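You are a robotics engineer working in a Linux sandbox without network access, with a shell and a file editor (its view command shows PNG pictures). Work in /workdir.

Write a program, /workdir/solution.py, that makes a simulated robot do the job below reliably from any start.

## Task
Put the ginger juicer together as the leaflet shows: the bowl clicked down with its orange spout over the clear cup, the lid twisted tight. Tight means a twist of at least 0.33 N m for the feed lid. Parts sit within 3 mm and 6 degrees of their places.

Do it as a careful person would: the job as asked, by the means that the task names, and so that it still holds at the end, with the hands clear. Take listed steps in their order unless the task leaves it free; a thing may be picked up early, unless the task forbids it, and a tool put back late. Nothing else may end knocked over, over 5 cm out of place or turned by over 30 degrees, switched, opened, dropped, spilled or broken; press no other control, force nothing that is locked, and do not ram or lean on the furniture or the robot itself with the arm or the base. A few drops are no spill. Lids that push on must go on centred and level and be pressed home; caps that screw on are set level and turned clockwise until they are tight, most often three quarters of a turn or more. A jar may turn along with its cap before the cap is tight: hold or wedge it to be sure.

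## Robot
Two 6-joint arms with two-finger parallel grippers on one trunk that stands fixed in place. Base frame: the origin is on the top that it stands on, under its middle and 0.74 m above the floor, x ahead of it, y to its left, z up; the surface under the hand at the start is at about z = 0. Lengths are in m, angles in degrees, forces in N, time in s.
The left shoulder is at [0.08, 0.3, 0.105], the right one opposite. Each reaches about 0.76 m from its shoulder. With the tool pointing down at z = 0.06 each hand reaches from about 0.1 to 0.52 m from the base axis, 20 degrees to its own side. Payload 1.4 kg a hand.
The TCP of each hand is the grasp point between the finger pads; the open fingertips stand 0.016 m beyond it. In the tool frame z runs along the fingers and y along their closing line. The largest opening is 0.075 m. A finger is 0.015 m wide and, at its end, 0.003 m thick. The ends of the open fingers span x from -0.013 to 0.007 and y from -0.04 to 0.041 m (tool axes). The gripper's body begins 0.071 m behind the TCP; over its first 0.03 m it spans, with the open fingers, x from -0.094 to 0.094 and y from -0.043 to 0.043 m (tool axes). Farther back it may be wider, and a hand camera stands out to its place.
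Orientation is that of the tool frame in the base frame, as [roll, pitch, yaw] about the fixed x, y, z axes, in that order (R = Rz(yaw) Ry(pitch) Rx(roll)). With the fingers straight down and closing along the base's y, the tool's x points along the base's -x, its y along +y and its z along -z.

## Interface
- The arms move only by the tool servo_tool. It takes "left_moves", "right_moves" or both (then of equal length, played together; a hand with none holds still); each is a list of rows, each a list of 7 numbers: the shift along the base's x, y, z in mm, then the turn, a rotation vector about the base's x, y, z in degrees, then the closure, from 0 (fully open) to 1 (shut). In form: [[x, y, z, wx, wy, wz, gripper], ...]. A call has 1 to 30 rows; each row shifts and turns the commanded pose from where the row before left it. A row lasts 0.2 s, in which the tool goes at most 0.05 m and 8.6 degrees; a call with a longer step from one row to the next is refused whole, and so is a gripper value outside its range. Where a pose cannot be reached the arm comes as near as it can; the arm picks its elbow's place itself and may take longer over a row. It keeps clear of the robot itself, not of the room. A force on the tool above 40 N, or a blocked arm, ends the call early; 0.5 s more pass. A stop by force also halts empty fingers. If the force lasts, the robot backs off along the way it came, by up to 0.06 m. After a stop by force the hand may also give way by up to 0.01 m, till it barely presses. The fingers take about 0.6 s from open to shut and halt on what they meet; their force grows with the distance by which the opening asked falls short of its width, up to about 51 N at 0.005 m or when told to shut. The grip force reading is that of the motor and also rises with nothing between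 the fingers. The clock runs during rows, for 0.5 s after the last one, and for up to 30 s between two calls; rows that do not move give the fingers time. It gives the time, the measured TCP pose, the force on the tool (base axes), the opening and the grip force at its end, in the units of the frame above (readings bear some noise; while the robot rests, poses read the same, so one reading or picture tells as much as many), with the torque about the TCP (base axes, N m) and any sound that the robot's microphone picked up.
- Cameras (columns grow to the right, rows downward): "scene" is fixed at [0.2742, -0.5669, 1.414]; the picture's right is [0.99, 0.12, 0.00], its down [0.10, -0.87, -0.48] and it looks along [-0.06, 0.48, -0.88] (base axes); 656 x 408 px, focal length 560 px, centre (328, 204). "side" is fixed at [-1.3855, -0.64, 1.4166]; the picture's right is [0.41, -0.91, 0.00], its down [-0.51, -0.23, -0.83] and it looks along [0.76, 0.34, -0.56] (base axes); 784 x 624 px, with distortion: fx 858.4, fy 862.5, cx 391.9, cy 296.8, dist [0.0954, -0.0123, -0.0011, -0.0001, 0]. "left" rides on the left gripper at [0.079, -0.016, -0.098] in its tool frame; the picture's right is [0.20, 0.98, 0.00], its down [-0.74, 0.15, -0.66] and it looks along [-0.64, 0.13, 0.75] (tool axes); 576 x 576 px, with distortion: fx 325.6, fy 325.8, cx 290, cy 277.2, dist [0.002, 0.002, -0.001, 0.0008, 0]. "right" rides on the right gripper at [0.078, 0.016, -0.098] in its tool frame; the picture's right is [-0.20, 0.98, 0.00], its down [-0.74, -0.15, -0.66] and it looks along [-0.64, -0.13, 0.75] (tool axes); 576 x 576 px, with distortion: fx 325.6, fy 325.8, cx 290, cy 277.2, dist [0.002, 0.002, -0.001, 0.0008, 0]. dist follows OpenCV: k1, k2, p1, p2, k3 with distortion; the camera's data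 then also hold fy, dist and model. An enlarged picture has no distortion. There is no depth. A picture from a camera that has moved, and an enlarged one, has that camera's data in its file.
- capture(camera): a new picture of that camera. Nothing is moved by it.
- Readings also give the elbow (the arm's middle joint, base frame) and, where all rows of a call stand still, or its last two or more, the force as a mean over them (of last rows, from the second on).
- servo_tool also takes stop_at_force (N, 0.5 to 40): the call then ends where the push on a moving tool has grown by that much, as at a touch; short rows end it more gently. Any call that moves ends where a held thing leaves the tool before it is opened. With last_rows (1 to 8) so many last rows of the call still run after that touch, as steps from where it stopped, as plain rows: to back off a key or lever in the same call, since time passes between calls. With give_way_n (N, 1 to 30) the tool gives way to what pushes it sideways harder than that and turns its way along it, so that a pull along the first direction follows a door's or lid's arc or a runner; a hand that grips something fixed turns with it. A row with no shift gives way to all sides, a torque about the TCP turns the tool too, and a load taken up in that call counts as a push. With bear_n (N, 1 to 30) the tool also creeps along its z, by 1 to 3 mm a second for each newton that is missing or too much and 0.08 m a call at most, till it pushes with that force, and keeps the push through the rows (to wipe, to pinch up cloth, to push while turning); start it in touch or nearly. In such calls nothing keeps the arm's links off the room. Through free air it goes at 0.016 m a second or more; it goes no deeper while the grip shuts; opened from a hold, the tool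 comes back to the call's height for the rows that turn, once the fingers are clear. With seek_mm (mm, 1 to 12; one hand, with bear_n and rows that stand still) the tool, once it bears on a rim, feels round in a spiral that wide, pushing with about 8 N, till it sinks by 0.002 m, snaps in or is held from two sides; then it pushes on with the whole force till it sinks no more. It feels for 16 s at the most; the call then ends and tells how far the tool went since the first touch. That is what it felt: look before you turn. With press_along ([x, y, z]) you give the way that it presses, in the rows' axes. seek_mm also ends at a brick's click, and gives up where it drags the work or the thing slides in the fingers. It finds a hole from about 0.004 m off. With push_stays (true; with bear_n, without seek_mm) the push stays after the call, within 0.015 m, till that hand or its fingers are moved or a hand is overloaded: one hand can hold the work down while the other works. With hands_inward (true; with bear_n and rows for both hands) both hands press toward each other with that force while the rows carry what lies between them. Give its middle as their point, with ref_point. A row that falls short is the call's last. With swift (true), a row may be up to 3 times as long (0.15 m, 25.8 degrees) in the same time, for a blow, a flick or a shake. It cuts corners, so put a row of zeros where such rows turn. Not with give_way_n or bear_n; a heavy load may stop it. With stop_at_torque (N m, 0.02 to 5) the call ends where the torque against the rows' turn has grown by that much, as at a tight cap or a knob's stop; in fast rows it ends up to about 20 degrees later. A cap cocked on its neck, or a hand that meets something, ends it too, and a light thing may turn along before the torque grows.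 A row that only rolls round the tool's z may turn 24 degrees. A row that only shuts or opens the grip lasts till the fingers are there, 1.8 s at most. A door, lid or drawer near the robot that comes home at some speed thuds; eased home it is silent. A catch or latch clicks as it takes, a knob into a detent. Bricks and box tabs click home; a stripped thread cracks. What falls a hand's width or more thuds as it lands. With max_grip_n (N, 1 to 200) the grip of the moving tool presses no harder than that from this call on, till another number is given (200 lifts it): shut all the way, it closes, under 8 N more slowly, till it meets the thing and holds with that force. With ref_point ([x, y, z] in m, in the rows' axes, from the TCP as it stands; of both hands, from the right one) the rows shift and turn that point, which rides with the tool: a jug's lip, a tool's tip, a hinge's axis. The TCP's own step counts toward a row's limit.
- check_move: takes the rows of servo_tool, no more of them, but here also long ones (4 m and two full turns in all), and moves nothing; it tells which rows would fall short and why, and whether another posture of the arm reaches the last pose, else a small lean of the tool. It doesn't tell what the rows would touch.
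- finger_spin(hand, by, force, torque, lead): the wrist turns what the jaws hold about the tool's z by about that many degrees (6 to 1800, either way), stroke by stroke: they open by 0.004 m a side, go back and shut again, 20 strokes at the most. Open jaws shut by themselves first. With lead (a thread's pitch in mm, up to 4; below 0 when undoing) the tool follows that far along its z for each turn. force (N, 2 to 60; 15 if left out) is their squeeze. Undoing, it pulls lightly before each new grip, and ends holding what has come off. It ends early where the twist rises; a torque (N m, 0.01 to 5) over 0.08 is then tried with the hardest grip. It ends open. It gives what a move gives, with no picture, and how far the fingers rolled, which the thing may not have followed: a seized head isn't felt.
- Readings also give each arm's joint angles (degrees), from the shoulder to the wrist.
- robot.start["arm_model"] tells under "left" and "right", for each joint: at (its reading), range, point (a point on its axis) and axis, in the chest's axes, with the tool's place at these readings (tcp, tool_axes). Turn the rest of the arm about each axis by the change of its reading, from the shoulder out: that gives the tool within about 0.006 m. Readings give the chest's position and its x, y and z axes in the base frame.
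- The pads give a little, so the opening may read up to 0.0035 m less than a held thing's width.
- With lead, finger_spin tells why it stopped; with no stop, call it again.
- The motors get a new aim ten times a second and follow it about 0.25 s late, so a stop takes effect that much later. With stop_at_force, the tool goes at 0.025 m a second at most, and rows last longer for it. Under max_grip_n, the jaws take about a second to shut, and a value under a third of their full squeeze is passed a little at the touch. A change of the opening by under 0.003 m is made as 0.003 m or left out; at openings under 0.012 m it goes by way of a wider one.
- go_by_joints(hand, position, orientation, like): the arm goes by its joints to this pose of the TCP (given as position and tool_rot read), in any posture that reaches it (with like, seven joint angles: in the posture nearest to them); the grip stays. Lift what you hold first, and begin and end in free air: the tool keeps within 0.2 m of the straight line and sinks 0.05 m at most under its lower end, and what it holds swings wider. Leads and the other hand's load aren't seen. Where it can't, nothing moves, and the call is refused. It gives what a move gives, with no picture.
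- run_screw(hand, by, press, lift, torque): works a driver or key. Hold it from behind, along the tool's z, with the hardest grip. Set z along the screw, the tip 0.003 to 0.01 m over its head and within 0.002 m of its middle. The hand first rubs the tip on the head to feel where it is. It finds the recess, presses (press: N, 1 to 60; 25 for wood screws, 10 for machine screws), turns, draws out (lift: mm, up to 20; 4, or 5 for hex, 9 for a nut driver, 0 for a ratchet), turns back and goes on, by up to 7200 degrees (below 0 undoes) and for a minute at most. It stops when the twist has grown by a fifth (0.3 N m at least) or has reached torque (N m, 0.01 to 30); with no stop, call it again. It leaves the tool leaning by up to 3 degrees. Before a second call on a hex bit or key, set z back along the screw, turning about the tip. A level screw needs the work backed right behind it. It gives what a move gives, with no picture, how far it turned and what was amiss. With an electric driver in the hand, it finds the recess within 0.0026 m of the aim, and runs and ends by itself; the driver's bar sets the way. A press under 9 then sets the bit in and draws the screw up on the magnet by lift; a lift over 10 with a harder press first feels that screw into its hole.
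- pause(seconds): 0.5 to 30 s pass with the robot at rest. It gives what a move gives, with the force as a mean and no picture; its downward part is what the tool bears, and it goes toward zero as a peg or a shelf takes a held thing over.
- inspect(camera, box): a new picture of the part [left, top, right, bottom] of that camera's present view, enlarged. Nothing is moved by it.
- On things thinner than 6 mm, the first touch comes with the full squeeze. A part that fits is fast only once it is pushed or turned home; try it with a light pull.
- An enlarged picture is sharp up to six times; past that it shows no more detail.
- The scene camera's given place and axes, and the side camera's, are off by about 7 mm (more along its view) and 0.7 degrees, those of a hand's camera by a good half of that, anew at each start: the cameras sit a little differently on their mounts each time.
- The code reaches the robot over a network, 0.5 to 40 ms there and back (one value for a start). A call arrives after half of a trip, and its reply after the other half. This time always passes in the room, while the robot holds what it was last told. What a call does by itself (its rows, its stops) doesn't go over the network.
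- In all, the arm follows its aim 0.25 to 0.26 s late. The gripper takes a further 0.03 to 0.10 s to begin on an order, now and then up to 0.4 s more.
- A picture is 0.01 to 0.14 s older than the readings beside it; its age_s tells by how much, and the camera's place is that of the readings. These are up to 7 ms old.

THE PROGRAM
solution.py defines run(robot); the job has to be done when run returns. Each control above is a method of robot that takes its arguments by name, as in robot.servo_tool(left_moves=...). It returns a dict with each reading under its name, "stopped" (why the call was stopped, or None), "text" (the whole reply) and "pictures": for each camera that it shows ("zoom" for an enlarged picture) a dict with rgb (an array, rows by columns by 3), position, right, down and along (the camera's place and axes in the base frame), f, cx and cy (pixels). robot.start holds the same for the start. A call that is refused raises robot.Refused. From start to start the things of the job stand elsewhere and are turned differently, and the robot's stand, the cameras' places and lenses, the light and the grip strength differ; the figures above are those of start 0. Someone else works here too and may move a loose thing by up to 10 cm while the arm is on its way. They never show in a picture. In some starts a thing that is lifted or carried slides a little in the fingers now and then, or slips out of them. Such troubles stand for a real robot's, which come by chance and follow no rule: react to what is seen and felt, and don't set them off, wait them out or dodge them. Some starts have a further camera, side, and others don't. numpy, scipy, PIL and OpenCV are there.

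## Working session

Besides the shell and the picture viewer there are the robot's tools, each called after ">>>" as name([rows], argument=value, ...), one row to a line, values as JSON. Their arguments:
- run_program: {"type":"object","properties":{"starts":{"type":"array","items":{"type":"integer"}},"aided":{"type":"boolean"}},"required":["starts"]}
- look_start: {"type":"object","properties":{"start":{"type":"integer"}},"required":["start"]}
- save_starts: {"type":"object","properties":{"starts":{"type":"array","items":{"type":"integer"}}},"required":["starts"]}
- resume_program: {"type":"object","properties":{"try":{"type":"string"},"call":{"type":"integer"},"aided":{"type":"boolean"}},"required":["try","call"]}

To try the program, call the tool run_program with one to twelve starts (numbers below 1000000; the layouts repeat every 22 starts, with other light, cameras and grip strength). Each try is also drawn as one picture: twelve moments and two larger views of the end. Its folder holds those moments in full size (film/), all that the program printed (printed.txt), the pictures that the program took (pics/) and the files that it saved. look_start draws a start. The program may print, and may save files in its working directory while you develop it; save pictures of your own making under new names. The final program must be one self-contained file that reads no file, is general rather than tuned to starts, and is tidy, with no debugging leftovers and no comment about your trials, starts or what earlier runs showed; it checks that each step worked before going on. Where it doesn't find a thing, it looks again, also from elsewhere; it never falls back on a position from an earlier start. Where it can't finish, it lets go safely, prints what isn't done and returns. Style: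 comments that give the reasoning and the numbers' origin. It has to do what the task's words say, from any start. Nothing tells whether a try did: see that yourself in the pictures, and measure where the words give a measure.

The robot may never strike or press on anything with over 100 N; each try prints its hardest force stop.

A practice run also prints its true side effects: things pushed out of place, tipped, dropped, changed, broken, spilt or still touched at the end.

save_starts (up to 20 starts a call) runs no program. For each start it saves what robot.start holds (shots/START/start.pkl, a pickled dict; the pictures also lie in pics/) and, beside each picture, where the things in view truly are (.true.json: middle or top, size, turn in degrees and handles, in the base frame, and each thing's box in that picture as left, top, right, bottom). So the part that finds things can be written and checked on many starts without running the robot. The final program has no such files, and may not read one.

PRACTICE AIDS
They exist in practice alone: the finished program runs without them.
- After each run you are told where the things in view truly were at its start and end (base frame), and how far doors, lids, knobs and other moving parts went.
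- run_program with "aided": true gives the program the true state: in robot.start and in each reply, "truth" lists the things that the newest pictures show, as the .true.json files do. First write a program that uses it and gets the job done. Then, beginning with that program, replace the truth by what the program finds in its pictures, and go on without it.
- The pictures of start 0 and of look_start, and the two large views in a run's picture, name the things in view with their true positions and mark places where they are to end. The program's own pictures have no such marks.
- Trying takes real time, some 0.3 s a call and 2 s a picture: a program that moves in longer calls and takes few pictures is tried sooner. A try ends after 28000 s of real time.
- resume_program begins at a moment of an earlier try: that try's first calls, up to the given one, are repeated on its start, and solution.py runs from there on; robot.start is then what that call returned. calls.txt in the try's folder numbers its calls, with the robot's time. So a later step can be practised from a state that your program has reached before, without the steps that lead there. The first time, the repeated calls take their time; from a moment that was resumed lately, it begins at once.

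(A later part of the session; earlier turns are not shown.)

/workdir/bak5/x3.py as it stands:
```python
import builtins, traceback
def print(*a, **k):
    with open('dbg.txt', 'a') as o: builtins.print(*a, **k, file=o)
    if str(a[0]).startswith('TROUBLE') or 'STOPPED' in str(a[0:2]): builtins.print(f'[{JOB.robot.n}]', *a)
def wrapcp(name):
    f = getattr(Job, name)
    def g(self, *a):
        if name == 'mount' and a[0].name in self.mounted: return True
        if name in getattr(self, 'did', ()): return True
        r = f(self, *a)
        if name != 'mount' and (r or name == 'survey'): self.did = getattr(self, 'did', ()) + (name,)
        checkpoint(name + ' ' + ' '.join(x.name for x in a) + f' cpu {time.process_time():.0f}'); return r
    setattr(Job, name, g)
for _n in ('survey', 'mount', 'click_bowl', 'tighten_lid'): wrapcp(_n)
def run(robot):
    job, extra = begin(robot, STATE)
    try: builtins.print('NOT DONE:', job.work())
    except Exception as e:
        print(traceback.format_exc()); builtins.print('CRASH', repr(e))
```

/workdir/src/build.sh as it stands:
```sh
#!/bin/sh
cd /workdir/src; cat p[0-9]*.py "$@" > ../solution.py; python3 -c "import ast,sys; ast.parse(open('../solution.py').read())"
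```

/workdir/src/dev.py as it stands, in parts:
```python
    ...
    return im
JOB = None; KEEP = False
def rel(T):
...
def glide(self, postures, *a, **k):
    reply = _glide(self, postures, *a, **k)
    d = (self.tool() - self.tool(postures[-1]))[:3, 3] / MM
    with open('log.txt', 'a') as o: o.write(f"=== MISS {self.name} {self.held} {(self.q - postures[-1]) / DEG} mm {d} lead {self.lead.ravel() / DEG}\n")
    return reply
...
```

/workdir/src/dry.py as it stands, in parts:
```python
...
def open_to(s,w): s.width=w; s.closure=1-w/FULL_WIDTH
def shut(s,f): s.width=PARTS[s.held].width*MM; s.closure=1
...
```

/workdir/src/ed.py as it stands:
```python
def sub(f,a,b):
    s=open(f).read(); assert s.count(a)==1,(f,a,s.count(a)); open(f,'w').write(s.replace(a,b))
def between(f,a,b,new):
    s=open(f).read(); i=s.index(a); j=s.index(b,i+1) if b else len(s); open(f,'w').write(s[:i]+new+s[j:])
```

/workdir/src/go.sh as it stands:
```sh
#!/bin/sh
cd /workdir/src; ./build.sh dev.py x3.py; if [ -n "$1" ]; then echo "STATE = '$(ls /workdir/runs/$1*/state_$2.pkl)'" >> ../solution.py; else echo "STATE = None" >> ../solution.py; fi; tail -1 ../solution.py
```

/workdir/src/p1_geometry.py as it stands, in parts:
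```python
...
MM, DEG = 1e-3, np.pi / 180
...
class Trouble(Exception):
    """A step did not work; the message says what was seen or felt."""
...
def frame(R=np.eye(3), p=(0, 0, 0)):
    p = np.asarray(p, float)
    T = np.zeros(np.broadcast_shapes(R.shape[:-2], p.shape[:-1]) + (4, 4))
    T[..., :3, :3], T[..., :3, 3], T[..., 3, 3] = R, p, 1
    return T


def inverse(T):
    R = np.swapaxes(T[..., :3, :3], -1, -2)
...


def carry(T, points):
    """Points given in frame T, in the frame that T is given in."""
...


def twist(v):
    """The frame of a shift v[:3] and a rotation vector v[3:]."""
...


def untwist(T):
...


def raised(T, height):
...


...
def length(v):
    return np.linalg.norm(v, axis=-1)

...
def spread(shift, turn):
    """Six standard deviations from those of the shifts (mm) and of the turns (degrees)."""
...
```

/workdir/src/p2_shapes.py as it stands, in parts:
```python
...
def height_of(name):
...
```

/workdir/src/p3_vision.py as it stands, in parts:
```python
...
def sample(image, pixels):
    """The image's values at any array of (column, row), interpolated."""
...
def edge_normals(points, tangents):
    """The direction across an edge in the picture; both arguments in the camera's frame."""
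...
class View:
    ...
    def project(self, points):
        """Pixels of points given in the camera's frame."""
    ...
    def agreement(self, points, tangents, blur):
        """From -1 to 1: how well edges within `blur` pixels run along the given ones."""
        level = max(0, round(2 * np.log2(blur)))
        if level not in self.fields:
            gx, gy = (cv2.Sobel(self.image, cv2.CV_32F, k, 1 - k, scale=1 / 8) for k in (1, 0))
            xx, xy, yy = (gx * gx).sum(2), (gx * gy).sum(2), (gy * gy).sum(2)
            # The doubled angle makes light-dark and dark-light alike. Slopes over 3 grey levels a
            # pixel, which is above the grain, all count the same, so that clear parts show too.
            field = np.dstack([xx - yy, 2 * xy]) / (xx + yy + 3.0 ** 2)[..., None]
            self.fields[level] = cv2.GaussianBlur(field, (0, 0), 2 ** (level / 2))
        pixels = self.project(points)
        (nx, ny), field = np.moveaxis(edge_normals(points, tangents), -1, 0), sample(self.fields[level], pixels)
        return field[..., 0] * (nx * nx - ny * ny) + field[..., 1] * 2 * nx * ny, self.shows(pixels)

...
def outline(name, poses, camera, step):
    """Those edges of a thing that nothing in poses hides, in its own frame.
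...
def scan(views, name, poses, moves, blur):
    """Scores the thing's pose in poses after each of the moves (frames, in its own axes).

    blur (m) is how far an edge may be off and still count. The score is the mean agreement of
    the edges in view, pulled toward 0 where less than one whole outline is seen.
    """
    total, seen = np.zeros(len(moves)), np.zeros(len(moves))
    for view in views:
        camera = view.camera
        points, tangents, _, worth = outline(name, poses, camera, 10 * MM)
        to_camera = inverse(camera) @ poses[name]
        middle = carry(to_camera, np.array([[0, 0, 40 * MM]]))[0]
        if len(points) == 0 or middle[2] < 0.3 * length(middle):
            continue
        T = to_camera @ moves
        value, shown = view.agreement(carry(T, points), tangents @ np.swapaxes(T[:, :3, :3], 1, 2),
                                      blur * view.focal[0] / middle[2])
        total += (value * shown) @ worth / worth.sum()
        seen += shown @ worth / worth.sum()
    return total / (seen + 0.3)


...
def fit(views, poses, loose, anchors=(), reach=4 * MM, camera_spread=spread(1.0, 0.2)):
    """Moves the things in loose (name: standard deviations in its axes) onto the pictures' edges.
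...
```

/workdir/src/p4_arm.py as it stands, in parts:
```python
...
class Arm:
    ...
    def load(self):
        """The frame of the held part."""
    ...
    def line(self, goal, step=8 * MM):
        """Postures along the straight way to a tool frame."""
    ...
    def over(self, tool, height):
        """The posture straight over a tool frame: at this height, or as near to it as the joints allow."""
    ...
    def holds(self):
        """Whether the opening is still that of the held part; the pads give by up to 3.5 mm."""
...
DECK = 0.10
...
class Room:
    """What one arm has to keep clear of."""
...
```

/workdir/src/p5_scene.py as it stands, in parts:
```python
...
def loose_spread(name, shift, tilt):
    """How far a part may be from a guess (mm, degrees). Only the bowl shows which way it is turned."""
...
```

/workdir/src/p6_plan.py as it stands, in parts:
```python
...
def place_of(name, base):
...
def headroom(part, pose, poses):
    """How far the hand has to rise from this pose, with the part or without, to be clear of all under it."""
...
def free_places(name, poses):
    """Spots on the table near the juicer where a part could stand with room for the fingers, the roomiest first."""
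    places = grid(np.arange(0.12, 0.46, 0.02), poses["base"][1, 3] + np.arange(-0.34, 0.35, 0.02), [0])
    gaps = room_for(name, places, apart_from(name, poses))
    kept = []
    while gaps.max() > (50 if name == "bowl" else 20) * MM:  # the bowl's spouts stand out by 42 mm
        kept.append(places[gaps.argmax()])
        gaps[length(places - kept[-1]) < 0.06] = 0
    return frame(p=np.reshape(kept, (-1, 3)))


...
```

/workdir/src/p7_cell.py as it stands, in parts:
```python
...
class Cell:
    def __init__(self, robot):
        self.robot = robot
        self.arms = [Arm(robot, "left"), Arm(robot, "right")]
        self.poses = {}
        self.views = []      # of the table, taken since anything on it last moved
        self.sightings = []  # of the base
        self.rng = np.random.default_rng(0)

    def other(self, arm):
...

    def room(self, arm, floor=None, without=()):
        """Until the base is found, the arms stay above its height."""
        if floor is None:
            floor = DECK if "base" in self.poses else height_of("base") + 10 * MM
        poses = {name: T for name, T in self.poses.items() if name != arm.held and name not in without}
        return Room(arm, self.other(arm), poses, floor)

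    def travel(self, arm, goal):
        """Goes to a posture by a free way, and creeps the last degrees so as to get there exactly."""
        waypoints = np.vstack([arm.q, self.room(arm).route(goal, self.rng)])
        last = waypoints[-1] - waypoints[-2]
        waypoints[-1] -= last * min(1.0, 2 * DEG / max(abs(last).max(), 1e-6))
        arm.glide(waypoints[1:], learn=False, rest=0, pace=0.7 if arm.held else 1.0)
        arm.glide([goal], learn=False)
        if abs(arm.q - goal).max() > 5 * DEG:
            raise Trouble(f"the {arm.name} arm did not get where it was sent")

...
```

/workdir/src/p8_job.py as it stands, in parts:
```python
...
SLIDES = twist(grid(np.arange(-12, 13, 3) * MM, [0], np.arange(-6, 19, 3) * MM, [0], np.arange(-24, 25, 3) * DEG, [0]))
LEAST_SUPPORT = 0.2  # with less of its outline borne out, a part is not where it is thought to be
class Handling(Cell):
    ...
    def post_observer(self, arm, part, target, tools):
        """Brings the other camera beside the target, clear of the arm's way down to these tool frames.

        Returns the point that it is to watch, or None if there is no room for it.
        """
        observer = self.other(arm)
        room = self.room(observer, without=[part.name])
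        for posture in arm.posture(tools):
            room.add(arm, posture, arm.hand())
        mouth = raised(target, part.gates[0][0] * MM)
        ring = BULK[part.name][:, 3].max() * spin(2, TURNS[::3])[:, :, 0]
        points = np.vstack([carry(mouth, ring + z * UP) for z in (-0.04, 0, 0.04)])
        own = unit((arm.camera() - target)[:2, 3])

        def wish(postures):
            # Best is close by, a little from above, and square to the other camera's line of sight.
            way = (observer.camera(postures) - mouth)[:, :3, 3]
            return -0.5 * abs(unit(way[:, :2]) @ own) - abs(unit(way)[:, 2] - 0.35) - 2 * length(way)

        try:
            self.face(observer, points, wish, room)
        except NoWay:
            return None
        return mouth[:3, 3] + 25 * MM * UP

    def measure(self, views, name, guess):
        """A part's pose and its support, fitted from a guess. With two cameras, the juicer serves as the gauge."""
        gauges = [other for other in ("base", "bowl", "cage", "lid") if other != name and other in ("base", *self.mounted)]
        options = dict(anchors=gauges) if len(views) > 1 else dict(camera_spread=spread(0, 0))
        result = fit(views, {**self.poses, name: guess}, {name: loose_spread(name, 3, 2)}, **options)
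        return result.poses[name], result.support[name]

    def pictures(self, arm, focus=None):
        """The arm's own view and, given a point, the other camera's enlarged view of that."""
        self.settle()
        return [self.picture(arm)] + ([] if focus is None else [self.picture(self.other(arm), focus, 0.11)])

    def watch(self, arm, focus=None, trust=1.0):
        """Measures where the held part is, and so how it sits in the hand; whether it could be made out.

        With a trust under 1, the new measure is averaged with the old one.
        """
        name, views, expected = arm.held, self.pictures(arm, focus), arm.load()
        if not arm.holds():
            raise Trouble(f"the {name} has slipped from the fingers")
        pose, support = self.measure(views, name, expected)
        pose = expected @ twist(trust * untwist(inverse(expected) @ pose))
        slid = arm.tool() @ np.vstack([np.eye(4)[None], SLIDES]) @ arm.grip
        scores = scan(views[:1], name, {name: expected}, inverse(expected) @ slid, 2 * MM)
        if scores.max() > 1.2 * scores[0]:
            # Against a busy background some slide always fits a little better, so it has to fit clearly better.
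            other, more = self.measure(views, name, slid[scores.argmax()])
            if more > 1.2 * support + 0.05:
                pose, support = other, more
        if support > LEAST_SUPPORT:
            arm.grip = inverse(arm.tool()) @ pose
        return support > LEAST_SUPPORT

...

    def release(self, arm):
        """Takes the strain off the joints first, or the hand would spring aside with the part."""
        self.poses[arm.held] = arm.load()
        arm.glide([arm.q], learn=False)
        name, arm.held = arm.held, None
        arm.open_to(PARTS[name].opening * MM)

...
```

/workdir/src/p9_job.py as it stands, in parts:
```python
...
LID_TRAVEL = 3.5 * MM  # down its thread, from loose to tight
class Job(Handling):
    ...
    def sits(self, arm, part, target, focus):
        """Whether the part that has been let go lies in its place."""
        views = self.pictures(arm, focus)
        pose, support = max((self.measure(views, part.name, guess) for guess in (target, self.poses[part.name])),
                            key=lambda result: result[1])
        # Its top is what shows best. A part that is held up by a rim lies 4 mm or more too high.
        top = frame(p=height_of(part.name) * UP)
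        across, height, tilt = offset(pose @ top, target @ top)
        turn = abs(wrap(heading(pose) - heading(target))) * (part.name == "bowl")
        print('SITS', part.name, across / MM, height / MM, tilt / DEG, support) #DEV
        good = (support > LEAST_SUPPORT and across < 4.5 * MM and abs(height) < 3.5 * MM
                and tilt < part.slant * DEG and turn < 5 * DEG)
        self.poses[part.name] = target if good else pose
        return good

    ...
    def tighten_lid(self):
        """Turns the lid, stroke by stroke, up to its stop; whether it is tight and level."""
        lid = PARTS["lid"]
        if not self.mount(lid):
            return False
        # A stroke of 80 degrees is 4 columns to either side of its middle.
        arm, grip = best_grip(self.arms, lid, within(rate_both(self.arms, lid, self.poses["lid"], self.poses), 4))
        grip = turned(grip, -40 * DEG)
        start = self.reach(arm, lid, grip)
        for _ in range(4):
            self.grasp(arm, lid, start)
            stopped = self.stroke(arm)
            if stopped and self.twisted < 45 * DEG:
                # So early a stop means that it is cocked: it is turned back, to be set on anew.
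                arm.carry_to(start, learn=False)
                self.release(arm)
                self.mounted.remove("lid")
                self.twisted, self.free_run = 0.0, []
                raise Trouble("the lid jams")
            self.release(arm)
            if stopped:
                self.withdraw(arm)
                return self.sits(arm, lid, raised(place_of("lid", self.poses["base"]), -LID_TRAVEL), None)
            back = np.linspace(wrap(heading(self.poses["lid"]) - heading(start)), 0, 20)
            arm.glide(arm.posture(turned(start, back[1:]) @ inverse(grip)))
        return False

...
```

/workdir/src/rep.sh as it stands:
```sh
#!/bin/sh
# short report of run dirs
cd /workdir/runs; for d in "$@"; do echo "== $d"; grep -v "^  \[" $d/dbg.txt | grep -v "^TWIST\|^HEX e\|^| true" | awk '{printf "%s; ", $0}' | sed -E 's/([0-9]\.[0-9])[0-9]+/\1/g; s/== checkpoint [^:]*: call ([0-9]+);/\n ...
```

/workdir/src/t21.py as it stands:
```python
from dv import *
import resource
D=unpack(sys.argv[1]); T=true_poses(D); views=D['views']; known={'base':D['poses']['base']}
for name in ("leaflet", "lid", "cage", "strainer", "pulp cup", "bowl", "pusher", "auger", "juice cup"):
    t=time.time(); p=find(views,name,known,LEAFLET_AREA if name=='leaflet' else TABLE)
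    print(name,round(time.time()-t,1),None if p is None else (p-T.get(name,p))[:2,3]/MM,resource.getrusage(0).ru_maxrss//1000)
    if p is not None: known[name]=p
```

```bash
cd /workdir/src; mkdir -p ../bak6 && cp p*.py dev.py x3.py ../bak6/; cat > /tmp/e.py <<'E'
from ed import *
# memory
sub('p3_vision.py',"""            self.fields[level] = cv2.GaussianBlur(field, (0, 0), 2 ** (level / 2))
        pixels = self.project(points)
        (nx, ny), field = np.moveaxis(edge_normals(points, tangents), -1, 0), sample(self.fields[level], pixels)
""","""            # Kept as bytes, since some twenty views with eight levels each are in use at a time.
            self.fields[level] = (127.5 + 127 * cv2.GaussianBlur(field, (0, 0), 2 ** (level / 2))).astype(np.uint8)
        pixels = self.project(points)
        nx, ny = np.moveaxis(edge_normals(points, tangents), -1, 0)
        field = sample(self.fields[level], pixels) / 127 - 1
""")
sub('p3_vision.py',"""        points, tangents, _, worth = outline(name, poses, camera, 10 * MM)
        to_camera = inverse(camera) @ poses[name]
        middle = carry(to_camera, np.array([[0, 0, 40 * MM]]))[0]
        if len(points) == 0 or middle[2] < 0.3 * length(middle):
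            continue
""","""        to_camera = inverse(camera) @ poses[name]
        middle = carry(to_camera, np.array([[0, 0, 40 * MM]]))[0]
        if middle[2] < 0.3 * length(middle):
            continue
        points, tangents, _, worth = outline(name, poses, camera, 10 * MM)
        if len(points) == 0:
            continue
""")
# a held part has no pose
between('p7_cell.py',"    def room(self, arm, floor=None","    def travel(",'''    def room(self, arm):
        """Until the base is found, the arms stay above its height."""
        return Room(arm, self.other(arm), self.poses, DECK if "base" in self.poses else height_of("base") + 10 * MM)

''')
sub('p7_cell.py',"        self.poses = {}\n","        self.poses = {}      # of all that is known and not in a hand\n")
sub('p8_job.py',"self.room(observer, without=[part.name])","self.room(observer)")
between('p8_job.py',"    def measure(","    def pictures(",'''    def measure(self, views, name, *guesses):
        """A part's pose and its support. With two cameras, the juicer serves as the gauge.

        Against a busy background a wrong pose may fit a little better than the true one, so the fit
        from a later, less likely guess counts only if it is clearly better.
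        """
        gauges = [other for other in ("base", "bowl", "cage", "lid") if other != name and other in ("base", *self.mounted)]
        options = dict(anchors=gauges) if len(views) > 1 else dict(camera_spread=spread(0, 0))
        pose, support = None, -1.0
        for guess in guesses:
            result = fit(views, {**self.poses, name: guess}, {name: loose_spread(name, 3, 2)}, **options)
            if result.support[name] > 1.2 * support + 0.05:
                pose, support = result.poses[name], result.support[name]
        return pose, support

''')
between('p8_job.py',"        With a trust under 1","    def release(",'''        With a trust under 1, a small change is put down in part to the error of the measure.
        """
        name, views, expected = arm.held, self.pictures(arm, focus), arm.load()
        if not arm.holds():
            raise Trouble(f"the {name} has slipped from the fingers")
        slid = arm.tool() @ np.vstack([np.eye(4)[None], SLIDES]) @ arm.grip
        scores = scan(views[:1], name, {name: expected}, inverse(expected) @ slid, 2 * MM)
        guesses = [expected, slid[scores.argmax()]] if scores.max() > 1.2 * scores[0] else [expected]
        pose, support = self.measure(views, name, *guesses)
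        if support > LEAST_SUPPORT:
            change = untwist(inverse(expected) @ pose)
            arm.grip = arm.grip @ twist(change * (trust if length(change[:3]) < 3 * MM else 1.0))
        return support > LEAST_SUPPORT

    def reach(self, arm, part, grip, short=0.0):
        """Brings the open fingers down round a part, or so much short of that; returns where the part is."""
        pose = self.poses[part.name]
        tool = pose @ inverse(grip)
        arm.open_to(part.opening * MM)
        self.travel(arm, arm.over(tool, headroom(part, pose, self.poses)))
        arm.glide(arm.line(raised(tool, height_of(part.name) - (part.tips - 12) * MM)))
        if part.name not in self.mounted:
            # With the fingertips 12 mm over the part, the camera gives its place in the hand's own terms.
            pose, support = self.measure(self.pictures(arm), part.name, pose)
            if support < LEAST_SUPPORT:
                raise Trouble(f"the {part.name} is no longer where it was")
        goal = raised(pose @ inverse(grip), short)
        # Friction alone may keep the hand 7 mm short, but less with each try; a rim keeps it 10 mm or more.
        for allowed in (3.5, 3.5, 6):
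            arm.glide(arm.line(goal))
            if (arm.tool() - goal)[2, 3] < allowed * MM:
                return pose
        raise Trouble(f"the fingers came down on the {part.name}")

    def grasp(self, arm, part, pose):
        del self.poses[part.name]
        arm.held, arm.grip, self.views = part.name, inverse(arm.tool()) @ pose, []
        arm.shut(part.force)
        if not arm.holds():
            raise Trouble(f"the fingers missed the {part.name}: they are {arm.width / MM:.0f} mm apart")

''')
sub('p9_job.py',"""        views = self.pictures(arm, focus)
        pose, support = max((self.measure(views, part.name, guess) for guess in (target, self.poses[part.name])),
                            key=lambda result: result[1])
""","""        pose, support = self.measure(self.pictures(arm, focus), part.name, target, self.poses[part.name])
""")
sub('p9_job.py',"self.poses[part.name] = target if good else pose","self.poses[part.name] = target if good or part.name in self.mounted else pose")
sub('p9_job.py',"""                return self.sits(arm, lid, raised(place_of("lid", self.poses["base"]), -LID_TRAVEL), None)
""","""                tight = raised(place_of("lid", self.poses["base"]), -LID_TRAVEL)
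                return self.sits(arm, lid, tight, self.post_observer(arm, lid, tight, arm.tool()[None]))
""")
sub('p6_plan.py',"    while gaps.max() > (50 if","    while not kept or gaps.max() > (50 if")
sub('p6_plan.py',"frame(p=np.reshape(kept, (-1, 3)))","frame(p=kept)")
E
python3 /tmp/e.py && ./build.sh && python3 t21.py ../runs/037_start67/survey.pkl; cat dry.py
```

```text
"""kinematic dry run of the whole job with the truth for eyes"""
from dv import *
import solution as S, builtins
st=pickle.load(open('../shots/0/start.pkl','rb'))
S.print=lambda *a,**k: LOG.append(' '.join(map(str,a))) if str(a[0]).startswith(('TROUBLE','Trying')) else None
def glide(self,postures,**k):
    self.q=np.array(postures[-1]); self.command=self.q.copy(); COUNT[0]+=1
    if k.get('push',0)>20: self.heard+='snap'
    self.moment=np.array([0,0,(COUNT[1]>20)*.8]); COUNT[1]+=k.get('push',0)==3
Arm.glide=glide; Arm.play=lambda s,c,*a,**k: glide(s,c) if len(c) else None
def open_to(s,w): s.width=w; s.closure=1-w/FULL_WIDTH
def shut(s,f): s.width=PARTS[s.held].width*MM; s.closure=1
Arm.open_to=open_to; Arm.shut=shut
Job.settle=lambda s:None; Job.picture=lambda s,*a:None
class One(dict):
    def __missing__(s,k): return 1.0
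S.fit=lambda views,poses,loose,*a,**k: Fit(poses,One(),One(),{})
S.scan=lambda v,n,p,m,b: np.ones(len(m))
Job.meet_hexagon=lambda s,arm,t:t
_po=Job.post_observer
def po(s,arm,part,target,tools):
    r=_po(s,arm,part,target,tools)
    if r is None: OUT.append('NO OBSERVER'); return r
    o=s.other(arm); mouth=raised(target,part.gates[0][0]*MM); way=(o.camera()-mouth)[:3,3]
    ring=BULK[part.name][:,3].max()*spin(2,TURNS[::3])[:,:,0]; pts=np.vstack([carry(mouth,ring+z*UP) for z in (-.04,0,.04)])
    own=unit((arm.camera()-target)[:2,3])
    OUT.append(f"{part.name[:4]} {arm.name[0]} d{length(way):.2f} e{np.arcsin(unit(way)[2])/DEG:.0f} a{np.arccos(unit(way[:2])@own)/DEG:.0f} s{s.in_sight(o,o.q[None],pts).mean():.1f}")
    return r
Job.post_observer=po
seed=int(sys.argv[1])
for s in map(int,sys.argv[2:]) if sys.argv[2:] else range(20):
    job=Job(Fake(st)); LOG=[]; OUT=[]; COUNT=[0,0]; t=time.time(); rng=np.random.default_rng(seed*100+s); job.rng=rng
    for a in job.arms: a.q=PARKED.copy(); a.errors=rng.normal(size=18)*ERROR_SIZES*.7
    job.poses=truth(s); job.survey=lambda:True
    steps=list(job.steps())
    while steps and job.carry_out(*steps[0]): steps.pop(0)
    left=[t for t,_ in steps]
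    builtins.print(s,'LEFT',left,f'{time.time()-t:.0f}s',' | '.join(OUT)); [builtins.print('    ',l) for l in LOG]; sys.stdout.flush()Traceback (most recent call last):
  File "/tmp/e.py", line 1, in <module>
    from ed import *
ModuleNotFoundError: No module named 'ed'
```

```bash
cd /workdir/src; PYTHONPATH=. python3 /tmp/e.py && ./build.sh && python3 t21.py ../runs/037_start67/survey.pkl; python3 dry.py 1 0 5 11 | cut -c1-300
```

```text
leaflet 21.6 [0. 0.] 274
lid 10.1 [ 0.014 -1.45 ] 315
cage 14.0 [-0.669  0.012] 315
strainer 9.5 [-0.206 -2.6  ] 315
pulp cup 5.6 [-0.406 -0.172] 315
bowl 14.8 [0.343 1.803] 315
pusher 6.2 [-0.923 -0.895] 315
auger 5.3 [-0.003 -0.232] 315
juice cup 8.8 [-0.707  0.515] 315
0 LEFT [] 16s juic r d0.32 e27 a97 s1.0 | pulp l d0.33 e26 a91 s1.0 | bowl l d0.30 e23 a95 s1.0 | cage l d0.32 e14 a108 s1.0 | stra l d0.28 e19 a107 s1.0 | auge l d0.27 e34 a95 s1.0 | lid r d0.32 e19 a106 s0.9 | lid r d0.27 e12 a86 s1.0 | push l d0.22 e21 a87 s1.0
5 LEFT [] 13s juic r d0.36 e42 a96 s1.0 | pulp l d0.30 e27 a88 s1.0 | bowl l d0.29 e19 a107 s1.0 | cage r d0.32 e16 a81 s1.0 | stra l d0.30 e23 a96 s1.0 | auge l d0.27 e23 a81 s1.0 | lid r d0.32 e19 a67 s1.0 | lid l d0.30 e19 a85 s1.0 | push r d0.22 e22 a88 s1.0
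11 LEFT [] 13s juic r d0.34 e42 a99 s1.0 | pulp l d0.34 e40 a95 s1.0 | bowl l d0.30 e33 a88 s1.0 | cage l d0.28 e13 a106 s1.0 | stra l d0.33 e22 a101 s1.0 | auge r d0.28 e15 a104 s1.0 | lid r d0.30 e12 a97 s1.0 | lid l d0.33 e21 a78 s1.0 | push r d0.23 e19 a95 s1.0
```

```bash
cd /workdir/src; sed -i 's/^JOB = None; KEEP = False/JOB = None; KEEP = False/' dev.py; ./go.sh
```

```text
STATE = None
```

>>> run_program(starts=[76,77,78,79,80,81], aided=true)

```text
start 76: the program ran to its end; ended at 1327 s after 619 calls; force stops 0; side effects: none; picture: runs/038_start76/film.png
truly, at the start (base frame, m): pulp cup middle [0.36, -0.17, 0.04], turned -89.0 degrees; juice cup middle [0.175, 0.116, 0.04], turned -105.0 degrees; wiper cage middle [0.281, 0.304, 0.035], turned -84.0 degrees; cone strainer middle [0.27, -0.205, 0.04], turned -90.0 degrees; juicer auger middle [0.464, -0.091, 0.041], turned -77.0 degrees; juicer pusher middle [0.113, -0.114, 0.042], turned 124.0 degrees; juicer bowl middle [0.441, 0.297, 0.033], turned -90.0 degrees; feed lid middle [0.457, -0.291, 0.05], turned -102.0 degrees; drip pan middle [0.281, -0.496, 0.015], turned -65.0 degrees; cross bar middle [0.44, -0.52, 0.012], turned -87.0 degrees; juicer base middle [0.33, 0.045, 0.076], turned -90.0 degrees; juicer leaflet middle [0.619, 0.045, 0.133], turned -90.0 degrees; honey press frame middle [0.33, -0.705, 0.08], turned -90.0 degrees
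truly, at the end (base frame, m): pulp cup middle [0.329, 0.152, 0.052], turned -29.0 degrees; juice cup middle [0.33, -0.064, 0.052], turned -123.0 degrees; wiper cage middle [0.329, 0.045, 0.155], turned -163.0 degrees; cone strainer middle [0.33, 0.045, 0.16], turned -103.0 degrees; juicer auger middle [0.33, 0.045, 0.165], turned -90.0 degrees; juicer pusher middle [0.33, 0.044, 0.258], turned 164.0 degrees; juicer bowl middle [0.33, 0.046, 0.148], turned -91.0 degrees; feed lid middle [0.33, 0.045, 0.221], turned -154.0 degrees; honey press frame middle [0.33, -0.705, 0.08], turned -90.0 degrees; drip pan middle [0.281, -0.496, 0.015], turned -65.0 degrees; walnut tray middle [0.22, 0.7, 0.014], turned -90.0 degrees; cross bar middle [0.44, -0.52, 0.012], turned -87.0 degrees; spindle rest middle [0.462, -0.735, 0.02], turned -90.0 degrees; honey press leaflet middle [0.619, -0.705, 0.133], turned -90.0 degrees; comb basket middle [0.3, -0.91, 0.04], turned -90.0 degrees; pressing plate middle [0.43, -0.905, 0.024], turned -90.0 degrees
[85] MOVED juice cup between 84 and 85: [0.175, 0.116, 0.04] -> [0.106, 0.153, 0.04] tilt 0 mounted False
[87] Trying to set the juice cup in its place: the juice cup is no longer where it was.
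[454] Trying to set the lid in its place: the right arm did not get where it was sent.
[619] The juicer is put together.

start 77: the program ran to its end; ended at 1068 s after 509 calls; force stops 0; side effects: none; picture: runs/038_start77/film.png
truly, at the start (base frame, m): pulp cup middle [0.103, -0.096, 0.04], turned -75.0 degrees; juice cup middle [0.172, 0.17, 0.04], turned -84.0 degrees; wiper cage middle [0.247, 0.31, 0.035], turned 58.0 degrees; cone strainer middle [0.188, -0.263, 0.04], turned 112.0 degrees; juicer auger middle [0.468, -0.002, 0.041], turned -92.0 degrees; juicer pusher middle [0.206, -0.067, 0.042], turned -99.0 degrees; juicer bowl middle [0.422, 0.267, 0.033], turned -87.0 degrees; feed lid middle [0.382, -0.322, 0.05], turned -171.0 degrees; drip pan middle [0.281, -0.496, 0.015], turned -65.0 degrees; cross bar middle [0.44, -0.52, 0.012], turned -87.0 degrees; juicer base middle [0.33, 0.045, 0.076], turned -90.0 degrees; juicer leaflet middle [0.619, 0.045, 0.133], turned -90.0 degrees; honey press frame middle [0.33, -0.705, 0.08], turned -90.0 degrees
truly, at the end (base frame, m): pulp cup middle [0.329, 0.152, 0.052], turned -15.0 degrees; juice cup middle [0.329, -0.063, 0.052], turned -114.0 degrees; wiper cage middle [0.33, 0.044, 0.155], turned -30.0 degrees; cone strainer middle [0.33, 0.045, 0.16], turned 151.0 degrees; juicer auger middle [0.33, 0.045, 0.165], turned -31.0 degrees; juicer pusher middle [0.33, 0.044, 0.258], turned -89.0 degrees; juicer bowl middle [0.33, 0.046, 0.148], turned -90.0 degrees; feed lid middle [0.33, 0.045, 0.221], turned 138.0 degrees; honey press frame middle [0.33, -0.705, 0.08], turned -90.0 degrees; drip pan middle [0.281, -0.496, 0.015], turned -65.0 degrees; walnut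 tray middle [0.22, 0.7, 0.014], turned -90.0 degrees; cross bar middle [0.44, -0.52, 0.012], turned -87.0 degrees; spindle rest middle [0.462, -0.735, 0.02], turned -90.0 degrees; honey press leaflet middle [0.619, -0.705, 0.133], turned -90.0 degrees; comb basket middle [0.3, -0.91, 0.04], turned -90.0 degrees; pressing plate middle [0.43, -0.905, 0.024], turned -90.0 degrees
[509] The juicer is put together.

start 78: the program ran to its end; ended at 1099 s after 546 calls; force stops 0; side effects: none; picture: runs/038_start78/film.png
truly, at the start (base frame, m): pulp cup middle [0.206, 0.041, 0.04], turned 3.0 degrees; juice cup middle [0.105, 0.036, 0.04], turned -43.0 degrees; wiper cage middle [0.161, 0.437, 0.035], turned 128.0 degrees; cone strainer middle [0.225, -0.08, 0.04], turned -109.0 degrees; juicer auger middle [0.345, -0.132, 0.041], turned 96.0 degrees; juicer pusher middle [0.196, 0.189, 0.042], turned -87.0 degrees; juicer bowl middle [0.409, 0.404, 0.033], turned -77.0 degrees; feed lid middle [0.494, -0.154, 0.05], turned -99.0 degrees; juicer base middle [0.33, 0.145, 0.076], turned -90.0 degrees; cross bar middle [0.44, -0.42, 0.012], turned -87.0 degrees; drip pan middle [0.281, -0.396, 0.015], turned -65.0 degrees; juicer leaflet middle [0.619, 0.145, 0.133], turned -90.0 degrees; honey press frame middle [0.33, -0.605, 0.08], turned -90.0 degrees; spindle rest middle [0.462, -0.635, 0.02], turned -90.0 degrees; honey press leaflet middle [0.619, -0.605, 0.133], turned -90.0 degrees
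truly, at the end (base frame, m): pulp cup middle [0.329, 0.252, 0.052], turned -28.0 degrees; juice cup middle [0.329, 0.038, 0.052], turned -67.0 degrees; wiper cage middle [0.331, 0.145, 0.155], turned 14.0 degrees; cone strainer middle [0.33, 0.144, 0.16], turned -39.0 degrees; juicer auger middle [0.331, 0.145, 0.165], turned 91.0 degrees; juicer pusher middle [0.33, 0.144, 0.258], turned -78.0 degrees; juicer bowl middle [0.33, 0.146, 0.148], turned -91.0 degrees; feed lid middle [0.33, 0.145, 0.221], turned -131.0 degrees; honey press frame middle [0.33, -0.605, 0.08], turned -90.0 degrees; spindle rest middle [0.462, -0.635, 0.02], turned -90.0 degrees; drip pan middle [0.281, -0.396, 0.015], turned -65.0 degrees; comb basket middle [0.3, -0.81, 0.04], turned -90.0 degrees; cross bar middle [0.44, -0.42, 0.012], turned -87.0 degrees; walnut tray middle [0.22, 0.8, 0.014], turned -90.0 degrees; honey press leaflet middle [0.619, -0.605, 0.133], turned -90.0 degrees; pressing plate middle [0.43, -0.805, 0.024], turned -90.0 degrees
[546] The juicer is put together.

start 79: the program ran to its end; ended at 1046 s after 505 calls; force stops 0; side effects: none; picture: runs/038_start79/film.png
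truly, at the start (base frame, m): pulp cup middle [0.032, -0.123, 0.04], turned 77.0 degrees; juice cup middle [0.152, 0.2, 0.04], turned 64.0 degrees; wiper cage middle [0.128, 0.047, 0.035], turned -175.0 degrees; cone strainer middle [0.189, -0.364, 0.04], turned 32.0 degrees; juicer auger middle [0.455, -0.18, 0.041], turned -90.0 degrees; juicer pusher middle [0.195, -0.066, 0.042], turned 105.0 degrees; juicer bowl middle [0.415, 0.205, 0.033], turned -168.0 degrees; feed lid middle [0.409, -0.383, 0.05], turned -102.0 degrees; juicer base middle [0.33, -0.055, 0.076], turned -90.0 degrees; juicer leaflet middle [0.613, -0.123, 0.133], turned -91.0 degrees; drip pan middle [0.281, -0.596, 0.015], turned -65.0 degrees; cross bar middle [0.44, -0.62, 0.012], turned -87.0 degrees; walnut tray middle [0.22, 0.6, 0.014], turned -90.0 degrees
truly, at the end (base frame, m): pulp cup middle [0.329, 0.052, 0.052], turned 151.0 degrees; juice cup middle [0.33, -0.162, 0.052], turned 0.0 degrees; wiper cage middle [0.33, -0.055, 0.155], turned 133.0 degrees; cone strainer middle [0.33, -0.054, 0.16], turned 125.0 degrees; juicer auger middle [0.33, -0.055, 0.165], turned -91.0 degrees; juicer pusher middle [0.33, -0.055, 0.258], turned 47.0 degrees; juicer bowl middle [0.33, -0.054, 0.148], turned -91.0 degrees; feed lid middle [0.33, -0.055, 0.221], turned -161.0 degrees; drip pan middle [0.281, -0.596, 0.015], turned -65.0 degrees; walnut tray middle [0.22, 0.6, 0.014], turned -90.0 degrees; cross bar middle [0.44, -0.62, 0.012], turned -87.0 degrees; honey press frame middle [0.33, -0.805, 0.08], turned -90.0 degrees; spindle rest middle [0.462, -0.835, 0.02], turned -90.0 degrees; honey press leaflet middle [0.619, -0.805, 0.133], turned -90.0 degrees
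[505] The juicer is put together.

start 80: the program ran to its end; ended at 1157 s after 546 calls; force stops 0; side effects: none; picture: runs/038_start80/film.png
truly, at the start (base frame, m): pulp cup middle [0.115, -0.068, 0.04], turned -118.0 degrees; juice cup middle [0.162, 0.215, 0.04], turned -8.0 degrees; wiper cage middle [0.259, 0.335, 0.035], turned 108.0 degrees; cone strainer middle [0.225, -0.233, 0.04], turned 144.0 degrees; juicer auger middle [0.466, -0.111, 0.041], turned -103.0 degrees; juicer pusher middle [0.131, 0.077, 0.042], turned -38.0 degrees; juicer bowl middle [0.43, 0.271, 0.033], turned -78.0 degrees; feed lid middle [0.437, -0.286, 0.05], turned -143.0 degrees; drip pan middle [0.281, -0.496, 0.015], turned -65.0 degrees; cross bar middle [0.44, -0.52, 0.012], turned -87.0 degrees; juicer base middle [0.33, 0.045, 0.076], turned -90.0 degrees; juicer leaflet middle [0.619, 0.045, 0.133], turned -90.0 degrees; honey press frame middle [0.33, -0.705, 0.08], turned -90.0 degrees
truly, at the end (base frame, m): pulp cup middle [0.329, 0.152, 0.052], turned -47.0 degrees; juice cup middle [0.331, -0.063, 0.052], turned -28.0 degrees; wiper cage middle [0.329, 0.046, 0.155], turned 16.0 degrees; cone strainer middle [0.33, 0.045, 0.16], turned 171.0 degrees; juicer auger middle [0.33, 0.045, 0.165], turned -92.0 degrees; juicer pusher middle [0.329, 0.044, 0.258], turned -117.0 degrees; juicer bowl middle [0.33, 0.046, 0.148], turned -91.0 degrees; feed lid middle [0.33, 0.045, 0.221], turned 168.0 degrees; honey press frame middle [0.33, -0.705, 0.08], turned -90.0 degrees; drip pan middle [0.281, -0.496, 0.015], turned -65.0 degrees; walnut tray middle [0.22, 0.7, 0.014], turned -90.0 degrees; cross bar middle [0.44, -0.52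, 0.012], turned -87.0 degrees; spindle rest middle [0.462, -0.735, 0.02], turned -90.0 degrees; honey press leaflet middle [0.619, -0.705, 0.133], turned -90.0 degrees; comb basket middle [0.3, -0.91, 0.04], turned -90.0 degrees; pressing plate middle [0.43, -0.905, 0.024], turned -90.0 degrees
[133] MOVED pulp cup between 132 and 133: [0.115, -0.068, 0.04] -> [0.103, -0.006, 0.04] tilt 0 mounted False
[135] Trying to set the pulp cup in its place: the pulp cup is no longer where it was.
[546] The juicer is put together.

start 81: the program ran to its end; ended at 1134 s after 542 calls; force stops 0; side effects: none; picture: runs/038_start81/film.png
truly, at the start (base frame, m): pulp cup middle [0.074, -0.094, 0.04], turned 36.0 degrees; juice cup middle [0.263, 0.157, 0.04], turned -87.0 degrees; wiper cage middle [0.288, 0.257, 0.035], turned 0.0 degrees; cone strainer middle [0.218, -0.29, 0.04], turned 166.0 degrees; juicer auger middle [0.457, -0.121, 0.041], turned -88.0 degrees; juicer pusher middle [0.193, -0.034, 0.042], turned -81.0 degrees; juicer bowl middle [0.431, 0.187, 0.033], turned -93.0 degrees; feed lid middle [0.498, -0.389, 0.05], turned 126.0 degrees; juicer base middle [0.33, -0.055, 0.076], turned -90.0 degrees; juicer leaflet middle [0.619, -0.055, 0.133], turned -90.0 degrees; drip pan middle [0.281, -0.596, 0.015], turned -65.0 degrees; cross bar middle [0.44, -0.62, 0.012], turned -87.0 degrees; walnut tray middle [0.22, 0.6, 0.014], turned -90.0 degrees
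truly, at the end (base frame, m): pulp cup middle [0.331, 0.054, 0.052], turned 100.0 degrees; juice cup middle [0.329, -0.162, 0.052], turned -47.0 degrees; wiper cage middle [0.329, -0.055, 0.155], turned -9.0 degrees; cone strainer middle [0.33, -0.055, 0.16], turned -126.0 degrees; juicer auger middle [0.33, -0.055, 0.165], turned -91.0 degrees; juicer pusher middle [0.33, -0.056, 0.258], turned -130.0 degrees; juicer bowl middle [0.33, -0.054, 0.148], turned -90.0 degrees; feed lid middle [0.33, -0.055, 0.221], turned 78.0 degrees; drip pan middle [0.281, -0.596, 0.015], turned -65.0 degrees; walnut tray middle [0.22, 0.6, 0.014], turned -90.0 degrees; cross bar middle [0.44, -0.62, 0.012], turned -87.0 degrees; honey press frame middle [0.33, -0.805, 0.08], turned -90.0 degrees; spindle rest middle [0.462, -0.835, 0.02], turned -90.0 degrees; honey press leaflet middle [0.619, -0.805, 0.133], turned -90.0 degrees
[542] The juicer is put together.
```

```bash
cd /workdir/src; ./rep.sh $(cd ../runs; ls -d 038_*) | cut -c1-900; cd ../runs/038_start76; awk '/^--- 450 /,/^--- 457 /' log.txt | grep -v "^left_\|^time" | cut -c1-260
```

```text
== 038_start76
[74] juice cup right 30; MOVED juice cup between 84 and 85: [0.1, 0.1, 0.0] -> [0.1, 0.1, 0.0] tilt 0 mounted False; Trying to set the juice cup in its place: the juice cup is no longer where it was.; juice cup right 30; juice cup right 30; G1 1.6; S 0.7 0.0 0.2 0.5; [155] pulp cup right 30 [0.1 0.1]; pulp cup left 30; G0 1.2; S 1.4 -0.1 0.6 0.4; [229] bowl left 30; G0 -1.8; G0 -1.6; S 0.4 1.1 0.2 0.4; [275] PUSH 15  PUSH 24 [ 2.6 -2.1 24.9] heard: snap; [287] cage left 40; G0 1.0; S 0.7 0.1 0.0 0.5; [325] strainer right 45; G1 1.3; G0 -1.2; S 1.1 -0.7 1.4 0.4; [383] auger right 50; G0 1.0; HEX 0.0 15.8; S 0.7 0.3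 0.2 0.6; [432] lid right 50; Trying to set the lid in its place: the right arm did not get where it was sent.; lid right 50; G0 0.4; S 0.6 0.3 0.2 0.6; [503] S 5.2 2.4 1.0 0.3; S 0.6 -0.0 0.2 0.5; [571] pusher left 60; G0 0.2; S 0.5 -0.0 0.1 0.7; [614] [619] The juicer is put t

== 038_start77
[73] juice cup right 50; G1 0.9; S 0.8 0.1 0.3 0.5; [123] pulp cup left 35; G0 0.5; S 1.1 -0.1 1.5 0.4; [167] bowl left 25; G0 -1.8; G0 -0.8; S 0.2 1.1 0.0 0.4; [213] PUSH 15  PUSH 24 [ 0.2 -0.7 25.4] heard: snap; [225] cage left 40; G0 1.6; S 1.2 0.0 0.0 0.6; [263] strainer left 45; G0 2.8; G0 1.2; S 0.9 -0.0 0.2 0.5; [316] auger left 45; G0 1.1; HEX 14.0 10.9; S 1.0 0.2 0.4 0.5; [367] lid right 50; G0 -1.0; S 0.6 0.1 0.2 0.6; [410] S 0.5 0.0 0.1 0.4; [459] pusher left 55; G1 -0.0; S 0.6 -0.2 0.0 0.8; [505] [509] The juicer is put together.; 

== 038_start78
[73] juice cup right 40; G1 2.2; S 1.7 0.3 0.6 0.5; [121] pulp cup left 50; G2 0.3; S 0.8 -0.7 0.6 0.5; [179] bowl left 25; G0 0.4; G1 -0.6; S 0.3 1.1 0.1 0.4; [230] PUSH 15 [ 1.1  0.6 21.2] heard: snap; [241] cage left 35; G0 -0.3; S 1.2 0.0 0.2 0.6; [280] strainer left 40; G2 0.0; G0 0.6; S 1.2 -0.4 0.3 0.5; [341] auger left 50; G0 0.6; HEX 0.0 14.7; S 0.9 -0.0 0.0 0.5; [390] lid right 55; G0 -0.9; S 1.2 0.1 0.2 0.5; [433] S 1.0 -0.3 0.1 0.5; [484] pusher right 65; G0 4.5; G2 1.1; S 1.6 -0.0 0.1 0.8; [541] [546] The juicer is put together.; 

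== 038_start79
[72] juice cup right 50; G0 1.9; S 1.0 0.0 0.2 0.6; [116] pulp cup left 40; G0 1.2; S 1.1 -0.1 0.3 0.5; [160] bowl left 35; G1 -2.6; G0 -1.7; S 0.2 0.9 0.3 0.4; [211] PUSH 15  PUSH 24 [-1.  -3.4 21. ] heard: snap; [223] cage right 40; G0 1.1; S 0.2 0.1 0.1 0.6; [263] strainer right 35; G0 -0.2; G0 -0.3; S 0.7 -0.0 0.0 0.4; [311] auger right 45; G1 1.3; HEX 14.0 10.0; S 0.4 -0.2 0.9 0.5; [368] lid right 50; G0 -0.2; S 0.7 0.2 0.2 0.5; [410] S 0.7 -0.3 0.2 0.4; [457] pusher right 55; G1 -0.2; S 0.4 0.0 0.1 0.8; [501] [505] The juicer is put together.; 

== 038_start80
[73] juice cup right 50; G0 3.2; S 0.5 0.4 0.4 0.5; [121] pulp cup left 35; MOVED pulp cup between 132 and 133: [0.1, -0.0, 0.0] -> [0.1, -0.0, 0.0] tilt 0 mounted False; Trying to set the pulp cup in its place: the pulp cup is no longer where it was.; pulp cup left 35; pulp cup left 40; G0 -0.6; S 1.2 -0.4 0.5 0.5; [198] bowl left 25; G1 -0.5; G0 -0.2; S 0.2 1.2 0.1 0.4; [249] PUSH 15  PUSH 24 [ 1.  -0.9 24.8] heard: snap; [261] cage left 40; G0 0.8; S 1.5 0.0 0.1 0.5; [303] strainer left 45; G0 0.2; G0 -0.0; S 0.5 0.3 0.3 0.4; [352] auger right 50; G0 0.5; HEX 7.0 11.9; S 0.8 0.0 0.6 0.5; [402] lid right 50; G1 -0.7; S 0.4 0.4 0.1 0.5; [450] S 0.8 0.0 0.2 0.4; [496] pusher right 60; G1 -0.1; S 1.2 -0.0 0.0 0.7; [542] [546] The juicer is put together.; 

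== 038_start81
[73] juice cup right 35; G0 2.2; S 1.4 0.0 0.1 0.5; [118] pulp cup left 30; G1 2.4; S 1.1 -0.1 1.4 0.4; [171] bowl left 30; G1 -3.6; G0 -1.1; S 0.2 1.0 0.0 0.4; [222] PUSH 15  PUSH 24 [-1.7 -0.2 23.2] heard: snap; [234] cage left 40; G1 4.4; G2 1.2; S 0.7 0.0 0.1 0.6; [288] strainer right 40; G0 0.1; G1 -0.6; S 0.3 -0.0 0.4 0.4; [342] auger right 45; G0 0.5; HEX 21.0 13.7; S 0.2 0.1 0.2 0.5; [396] lid right 45; G1 -1.9; S 0.4 0.1 0.1 0.5; [444] S 0.2 -0.2 0.0 0.5; [493] pusher right 55; G1 0.2; S 1.1 -0.2 0.2 0.7; [538] [542] The juicer is put together.; 

--- 450 servo_tool right_moves=20 max_grip_n=50 by call<play<play<glide
right_position: [0.447, -0.2914, 0.1966]
right_tool_rot: [176.8, 48.7, 177.3]
right_wrist_force: [-6.4, 1.0, -5.9]
right_mean force: [-5.93, 1.03, -5.99]
right_moment: [-0.05, -0.12, -0.08]
right_width: 0.0468
right_finger_force: 46.2
right_joint angles: [0.8, -7.8, 0.0, 106.7, 32.5, 89.4, 2.3]
right joints allow a turn about the tool's z of: [120.0, -120.0]
head pan, tilt: [-4.1, 56.5]
=== MISS right lid [-0.17 -0.47  0.66 -0.01 -0.61  0.1 ] mm [-2.65  0.67 -1.58] lead [-0.49 -0.9  -1.75 -0.99 -0.82 -0.87  0.09  1.47  0.5   1.11  0.53  0.37]
--- 451 pause seconds=0.5 by call<settle<pictures<watch
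right_position: [0.4471, -0.2914, 0.1968]
right_tool_rot: [176.8, 48.7, 177.3]
right_wrist_force: [-6.3, 2.9, -5.4]
right_mean force: [-5.68, 1.1, -5.51]
right_moment: [-0.05, -0.11, -0.06]
right_width: 0.0468
right_finger_force: 46.3
right_joint angles: [0.8, -7.8, 0.0, 106.6, 32.5, 89.4, 2.3]
head pan, tilt: [-4.1, 56.5]
--- 452 capture camera=right by call<picture<pictures<watch
=== play right from [  0.44  -6.33 104.24  32.51  89.2    1.93] via 4: [  0.8  -6.6 104.6  32.6  90.    2.6] [ 27.8   8.3  60.1  63.1 100.3  12.3] [ 27.8   8.3  62.4  61.  100.4  12.3] [ 52.7  10.3  63.   58.2 100.8  12.9]
--- 453 servo_tool right_moves=23 max_grip_n=50 by call<play<play<glide
right_position: [0.3577, -0.0006, 0.3023]
right_tool_rot: [-175.2, 49.0, -145.4]
right_wrist_force: [4.0, -6.4, 0.8]
right_moment: [-0.34, -0.14, 0.02]
right_width: 0.0468
right_finger_force: 45.7
right_joint angles: [50.6, 8.9, 0.0, 64.2, 60.0, 106.7, 10.8]
right joints allow a turn about the tool's z of: [100.0, -130.0]
head pan, tilt: [-4.1, 56.5]
=== MISS right lid [-2.07 -0.25  1.37 -0.06  6.56 -1.67] mm [ 23.22 -27.12  -3.77] lead [-0.49 -0.9  -1.75 -0.99 -0.82 -0.87  0.09  1.47  0.5   1.11  0.53  0.37]
=== play right from [ 52.74  10.31  63.    58.17 100.79  12.91] via 2: [ 50.7  10.1  62.1  58.1 106.   11.2] [54.7 10.5 60.8 57.9 99.5 13. ]
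--- 454 servo_tool right_moves=8 max_grip_n=50 by call<play<play<glide
right_position: [0.3564, 0.0053, 0.3054]
right_tool_rot: [-171.8, 49.3, -141.8]
right_wrist_force: [2.3, -11.9, -8.3]
right_mean force: [2.8, -11.69, -8.43]
right_moment: [-0.45, -0.34, -0.01]
right_width: 0.0468
right_finger_force: 46.4
right_joint angles: [52.1, 10.0, 0.0, 62.4, 60.6, 108.6, 9.5]
right joints allow a turn about the tool's z of: [100.0, -130.0]
head pan, tilt: [-4.1, 56.5]
=== MISS right lid [-2.6   0.72 -0.5   0.72  8.38 -3.1 ] mm [ 32.49 -31.68   0.39] lead [-0.49 -0.9  -1.75 -0.99 -0.82 -0.87  0.09  1.47  0.5   1.11  0.53  0.37]
=== play right from [54.74 10.47 60.8  57.94 99.47 12.95] via 3: [ 51.9  11.2  60.3  60.8 108.7   9.2] [ 51.8  11.9  58.1  62.3 108.7   9.1] [ 51.8  12.7  55.8  63.8 108.7   9.1]
--- 455 servo_tool right_moves=9 max_grip_n=50 by call<play<play<glide
right_position: [0.3592, 0.0039, 0.3147]
right_tool_rot: [-170.8, 49.2, -141.4]
right_wrist_force: [-4.3, -7.9, -9.2]
right_mean force: [-3.76, -6.87, -9.87]
right_moment: [0.07, -0.13, -0.01]
right_width: 0.0468
right_finger_force: 46.5
right_joint angles: [51.9, 12.0, 0.0, 57.2, 63.8, 109.1, 9.1]
right joints allow a turn about the tool's z of: [110.0, -130.0]
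head pan, tilt: [-4.1, 56.5]
=== MISS right lid [-0.15  0.4  -0.44  0.18  0.57 -0.32] mm [ 2.69 -1.31 -0.21] lead [-0.49 -0.9  -1.75 -0.99 -0.82 -0.87  0.09  1.47  0.5   1.11  0.53  0.37]
=== play right from [ 51.84  12.74  55.82  63.77 108.66   9.14] via 4: [ 51.4  10.8  57.6  61.8 108.2   8.3] [ -8.3 -12.2 106.2  34.9  83.   -3.2] [ -7.7 -12.2 106.2  34.9  84.4  -2. ] [ -1.1 -13.  109.3  32.3  88.7   1.8]
--- 456 servo_tool right_moves=23 max_grip_n=50 by call<play<play<glide
right_position: [0.4247, -0.3002, 0.2008]
right_tool_rot: [176.2, 48.0, 177.1]
right_wrist_force: [4.6, -1.5, 2.5]
right_moment: [-0.02, 0.14, 0.1]
right_width: 0.0468
right_finger_force: 46.2
right_joint angles: [-1.3, -12.0, 0.0, 108.8, 35.2, 87.4, 1.1]
right joints allow a turn about the tool's z of: [120.0, -120.0]
head pan, tilt: [-4.1, 56.5]
=== MISS right lid [-0.13 -0.21 -0.31  0.92 -0.87 -0.45] mm [-2.56  1.41  1.01] lead [-0.49 -0.9  -1.75 -0.99 -0.82 -0.87  0.09  1.47  0.5   1.11  0.53  0.37]
=== play right from [ -1.15 -12.96 109.27  32.33  88.74   1.85] via 2: [ -1.3 -12.  109.   33.3  87.9   1.4] [  0.9 -12.  110.2  31.6  90.1   3. ]
--- 457 servo_tool right_moves=6 max_grip_n=50 by call<play<play<glide
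```

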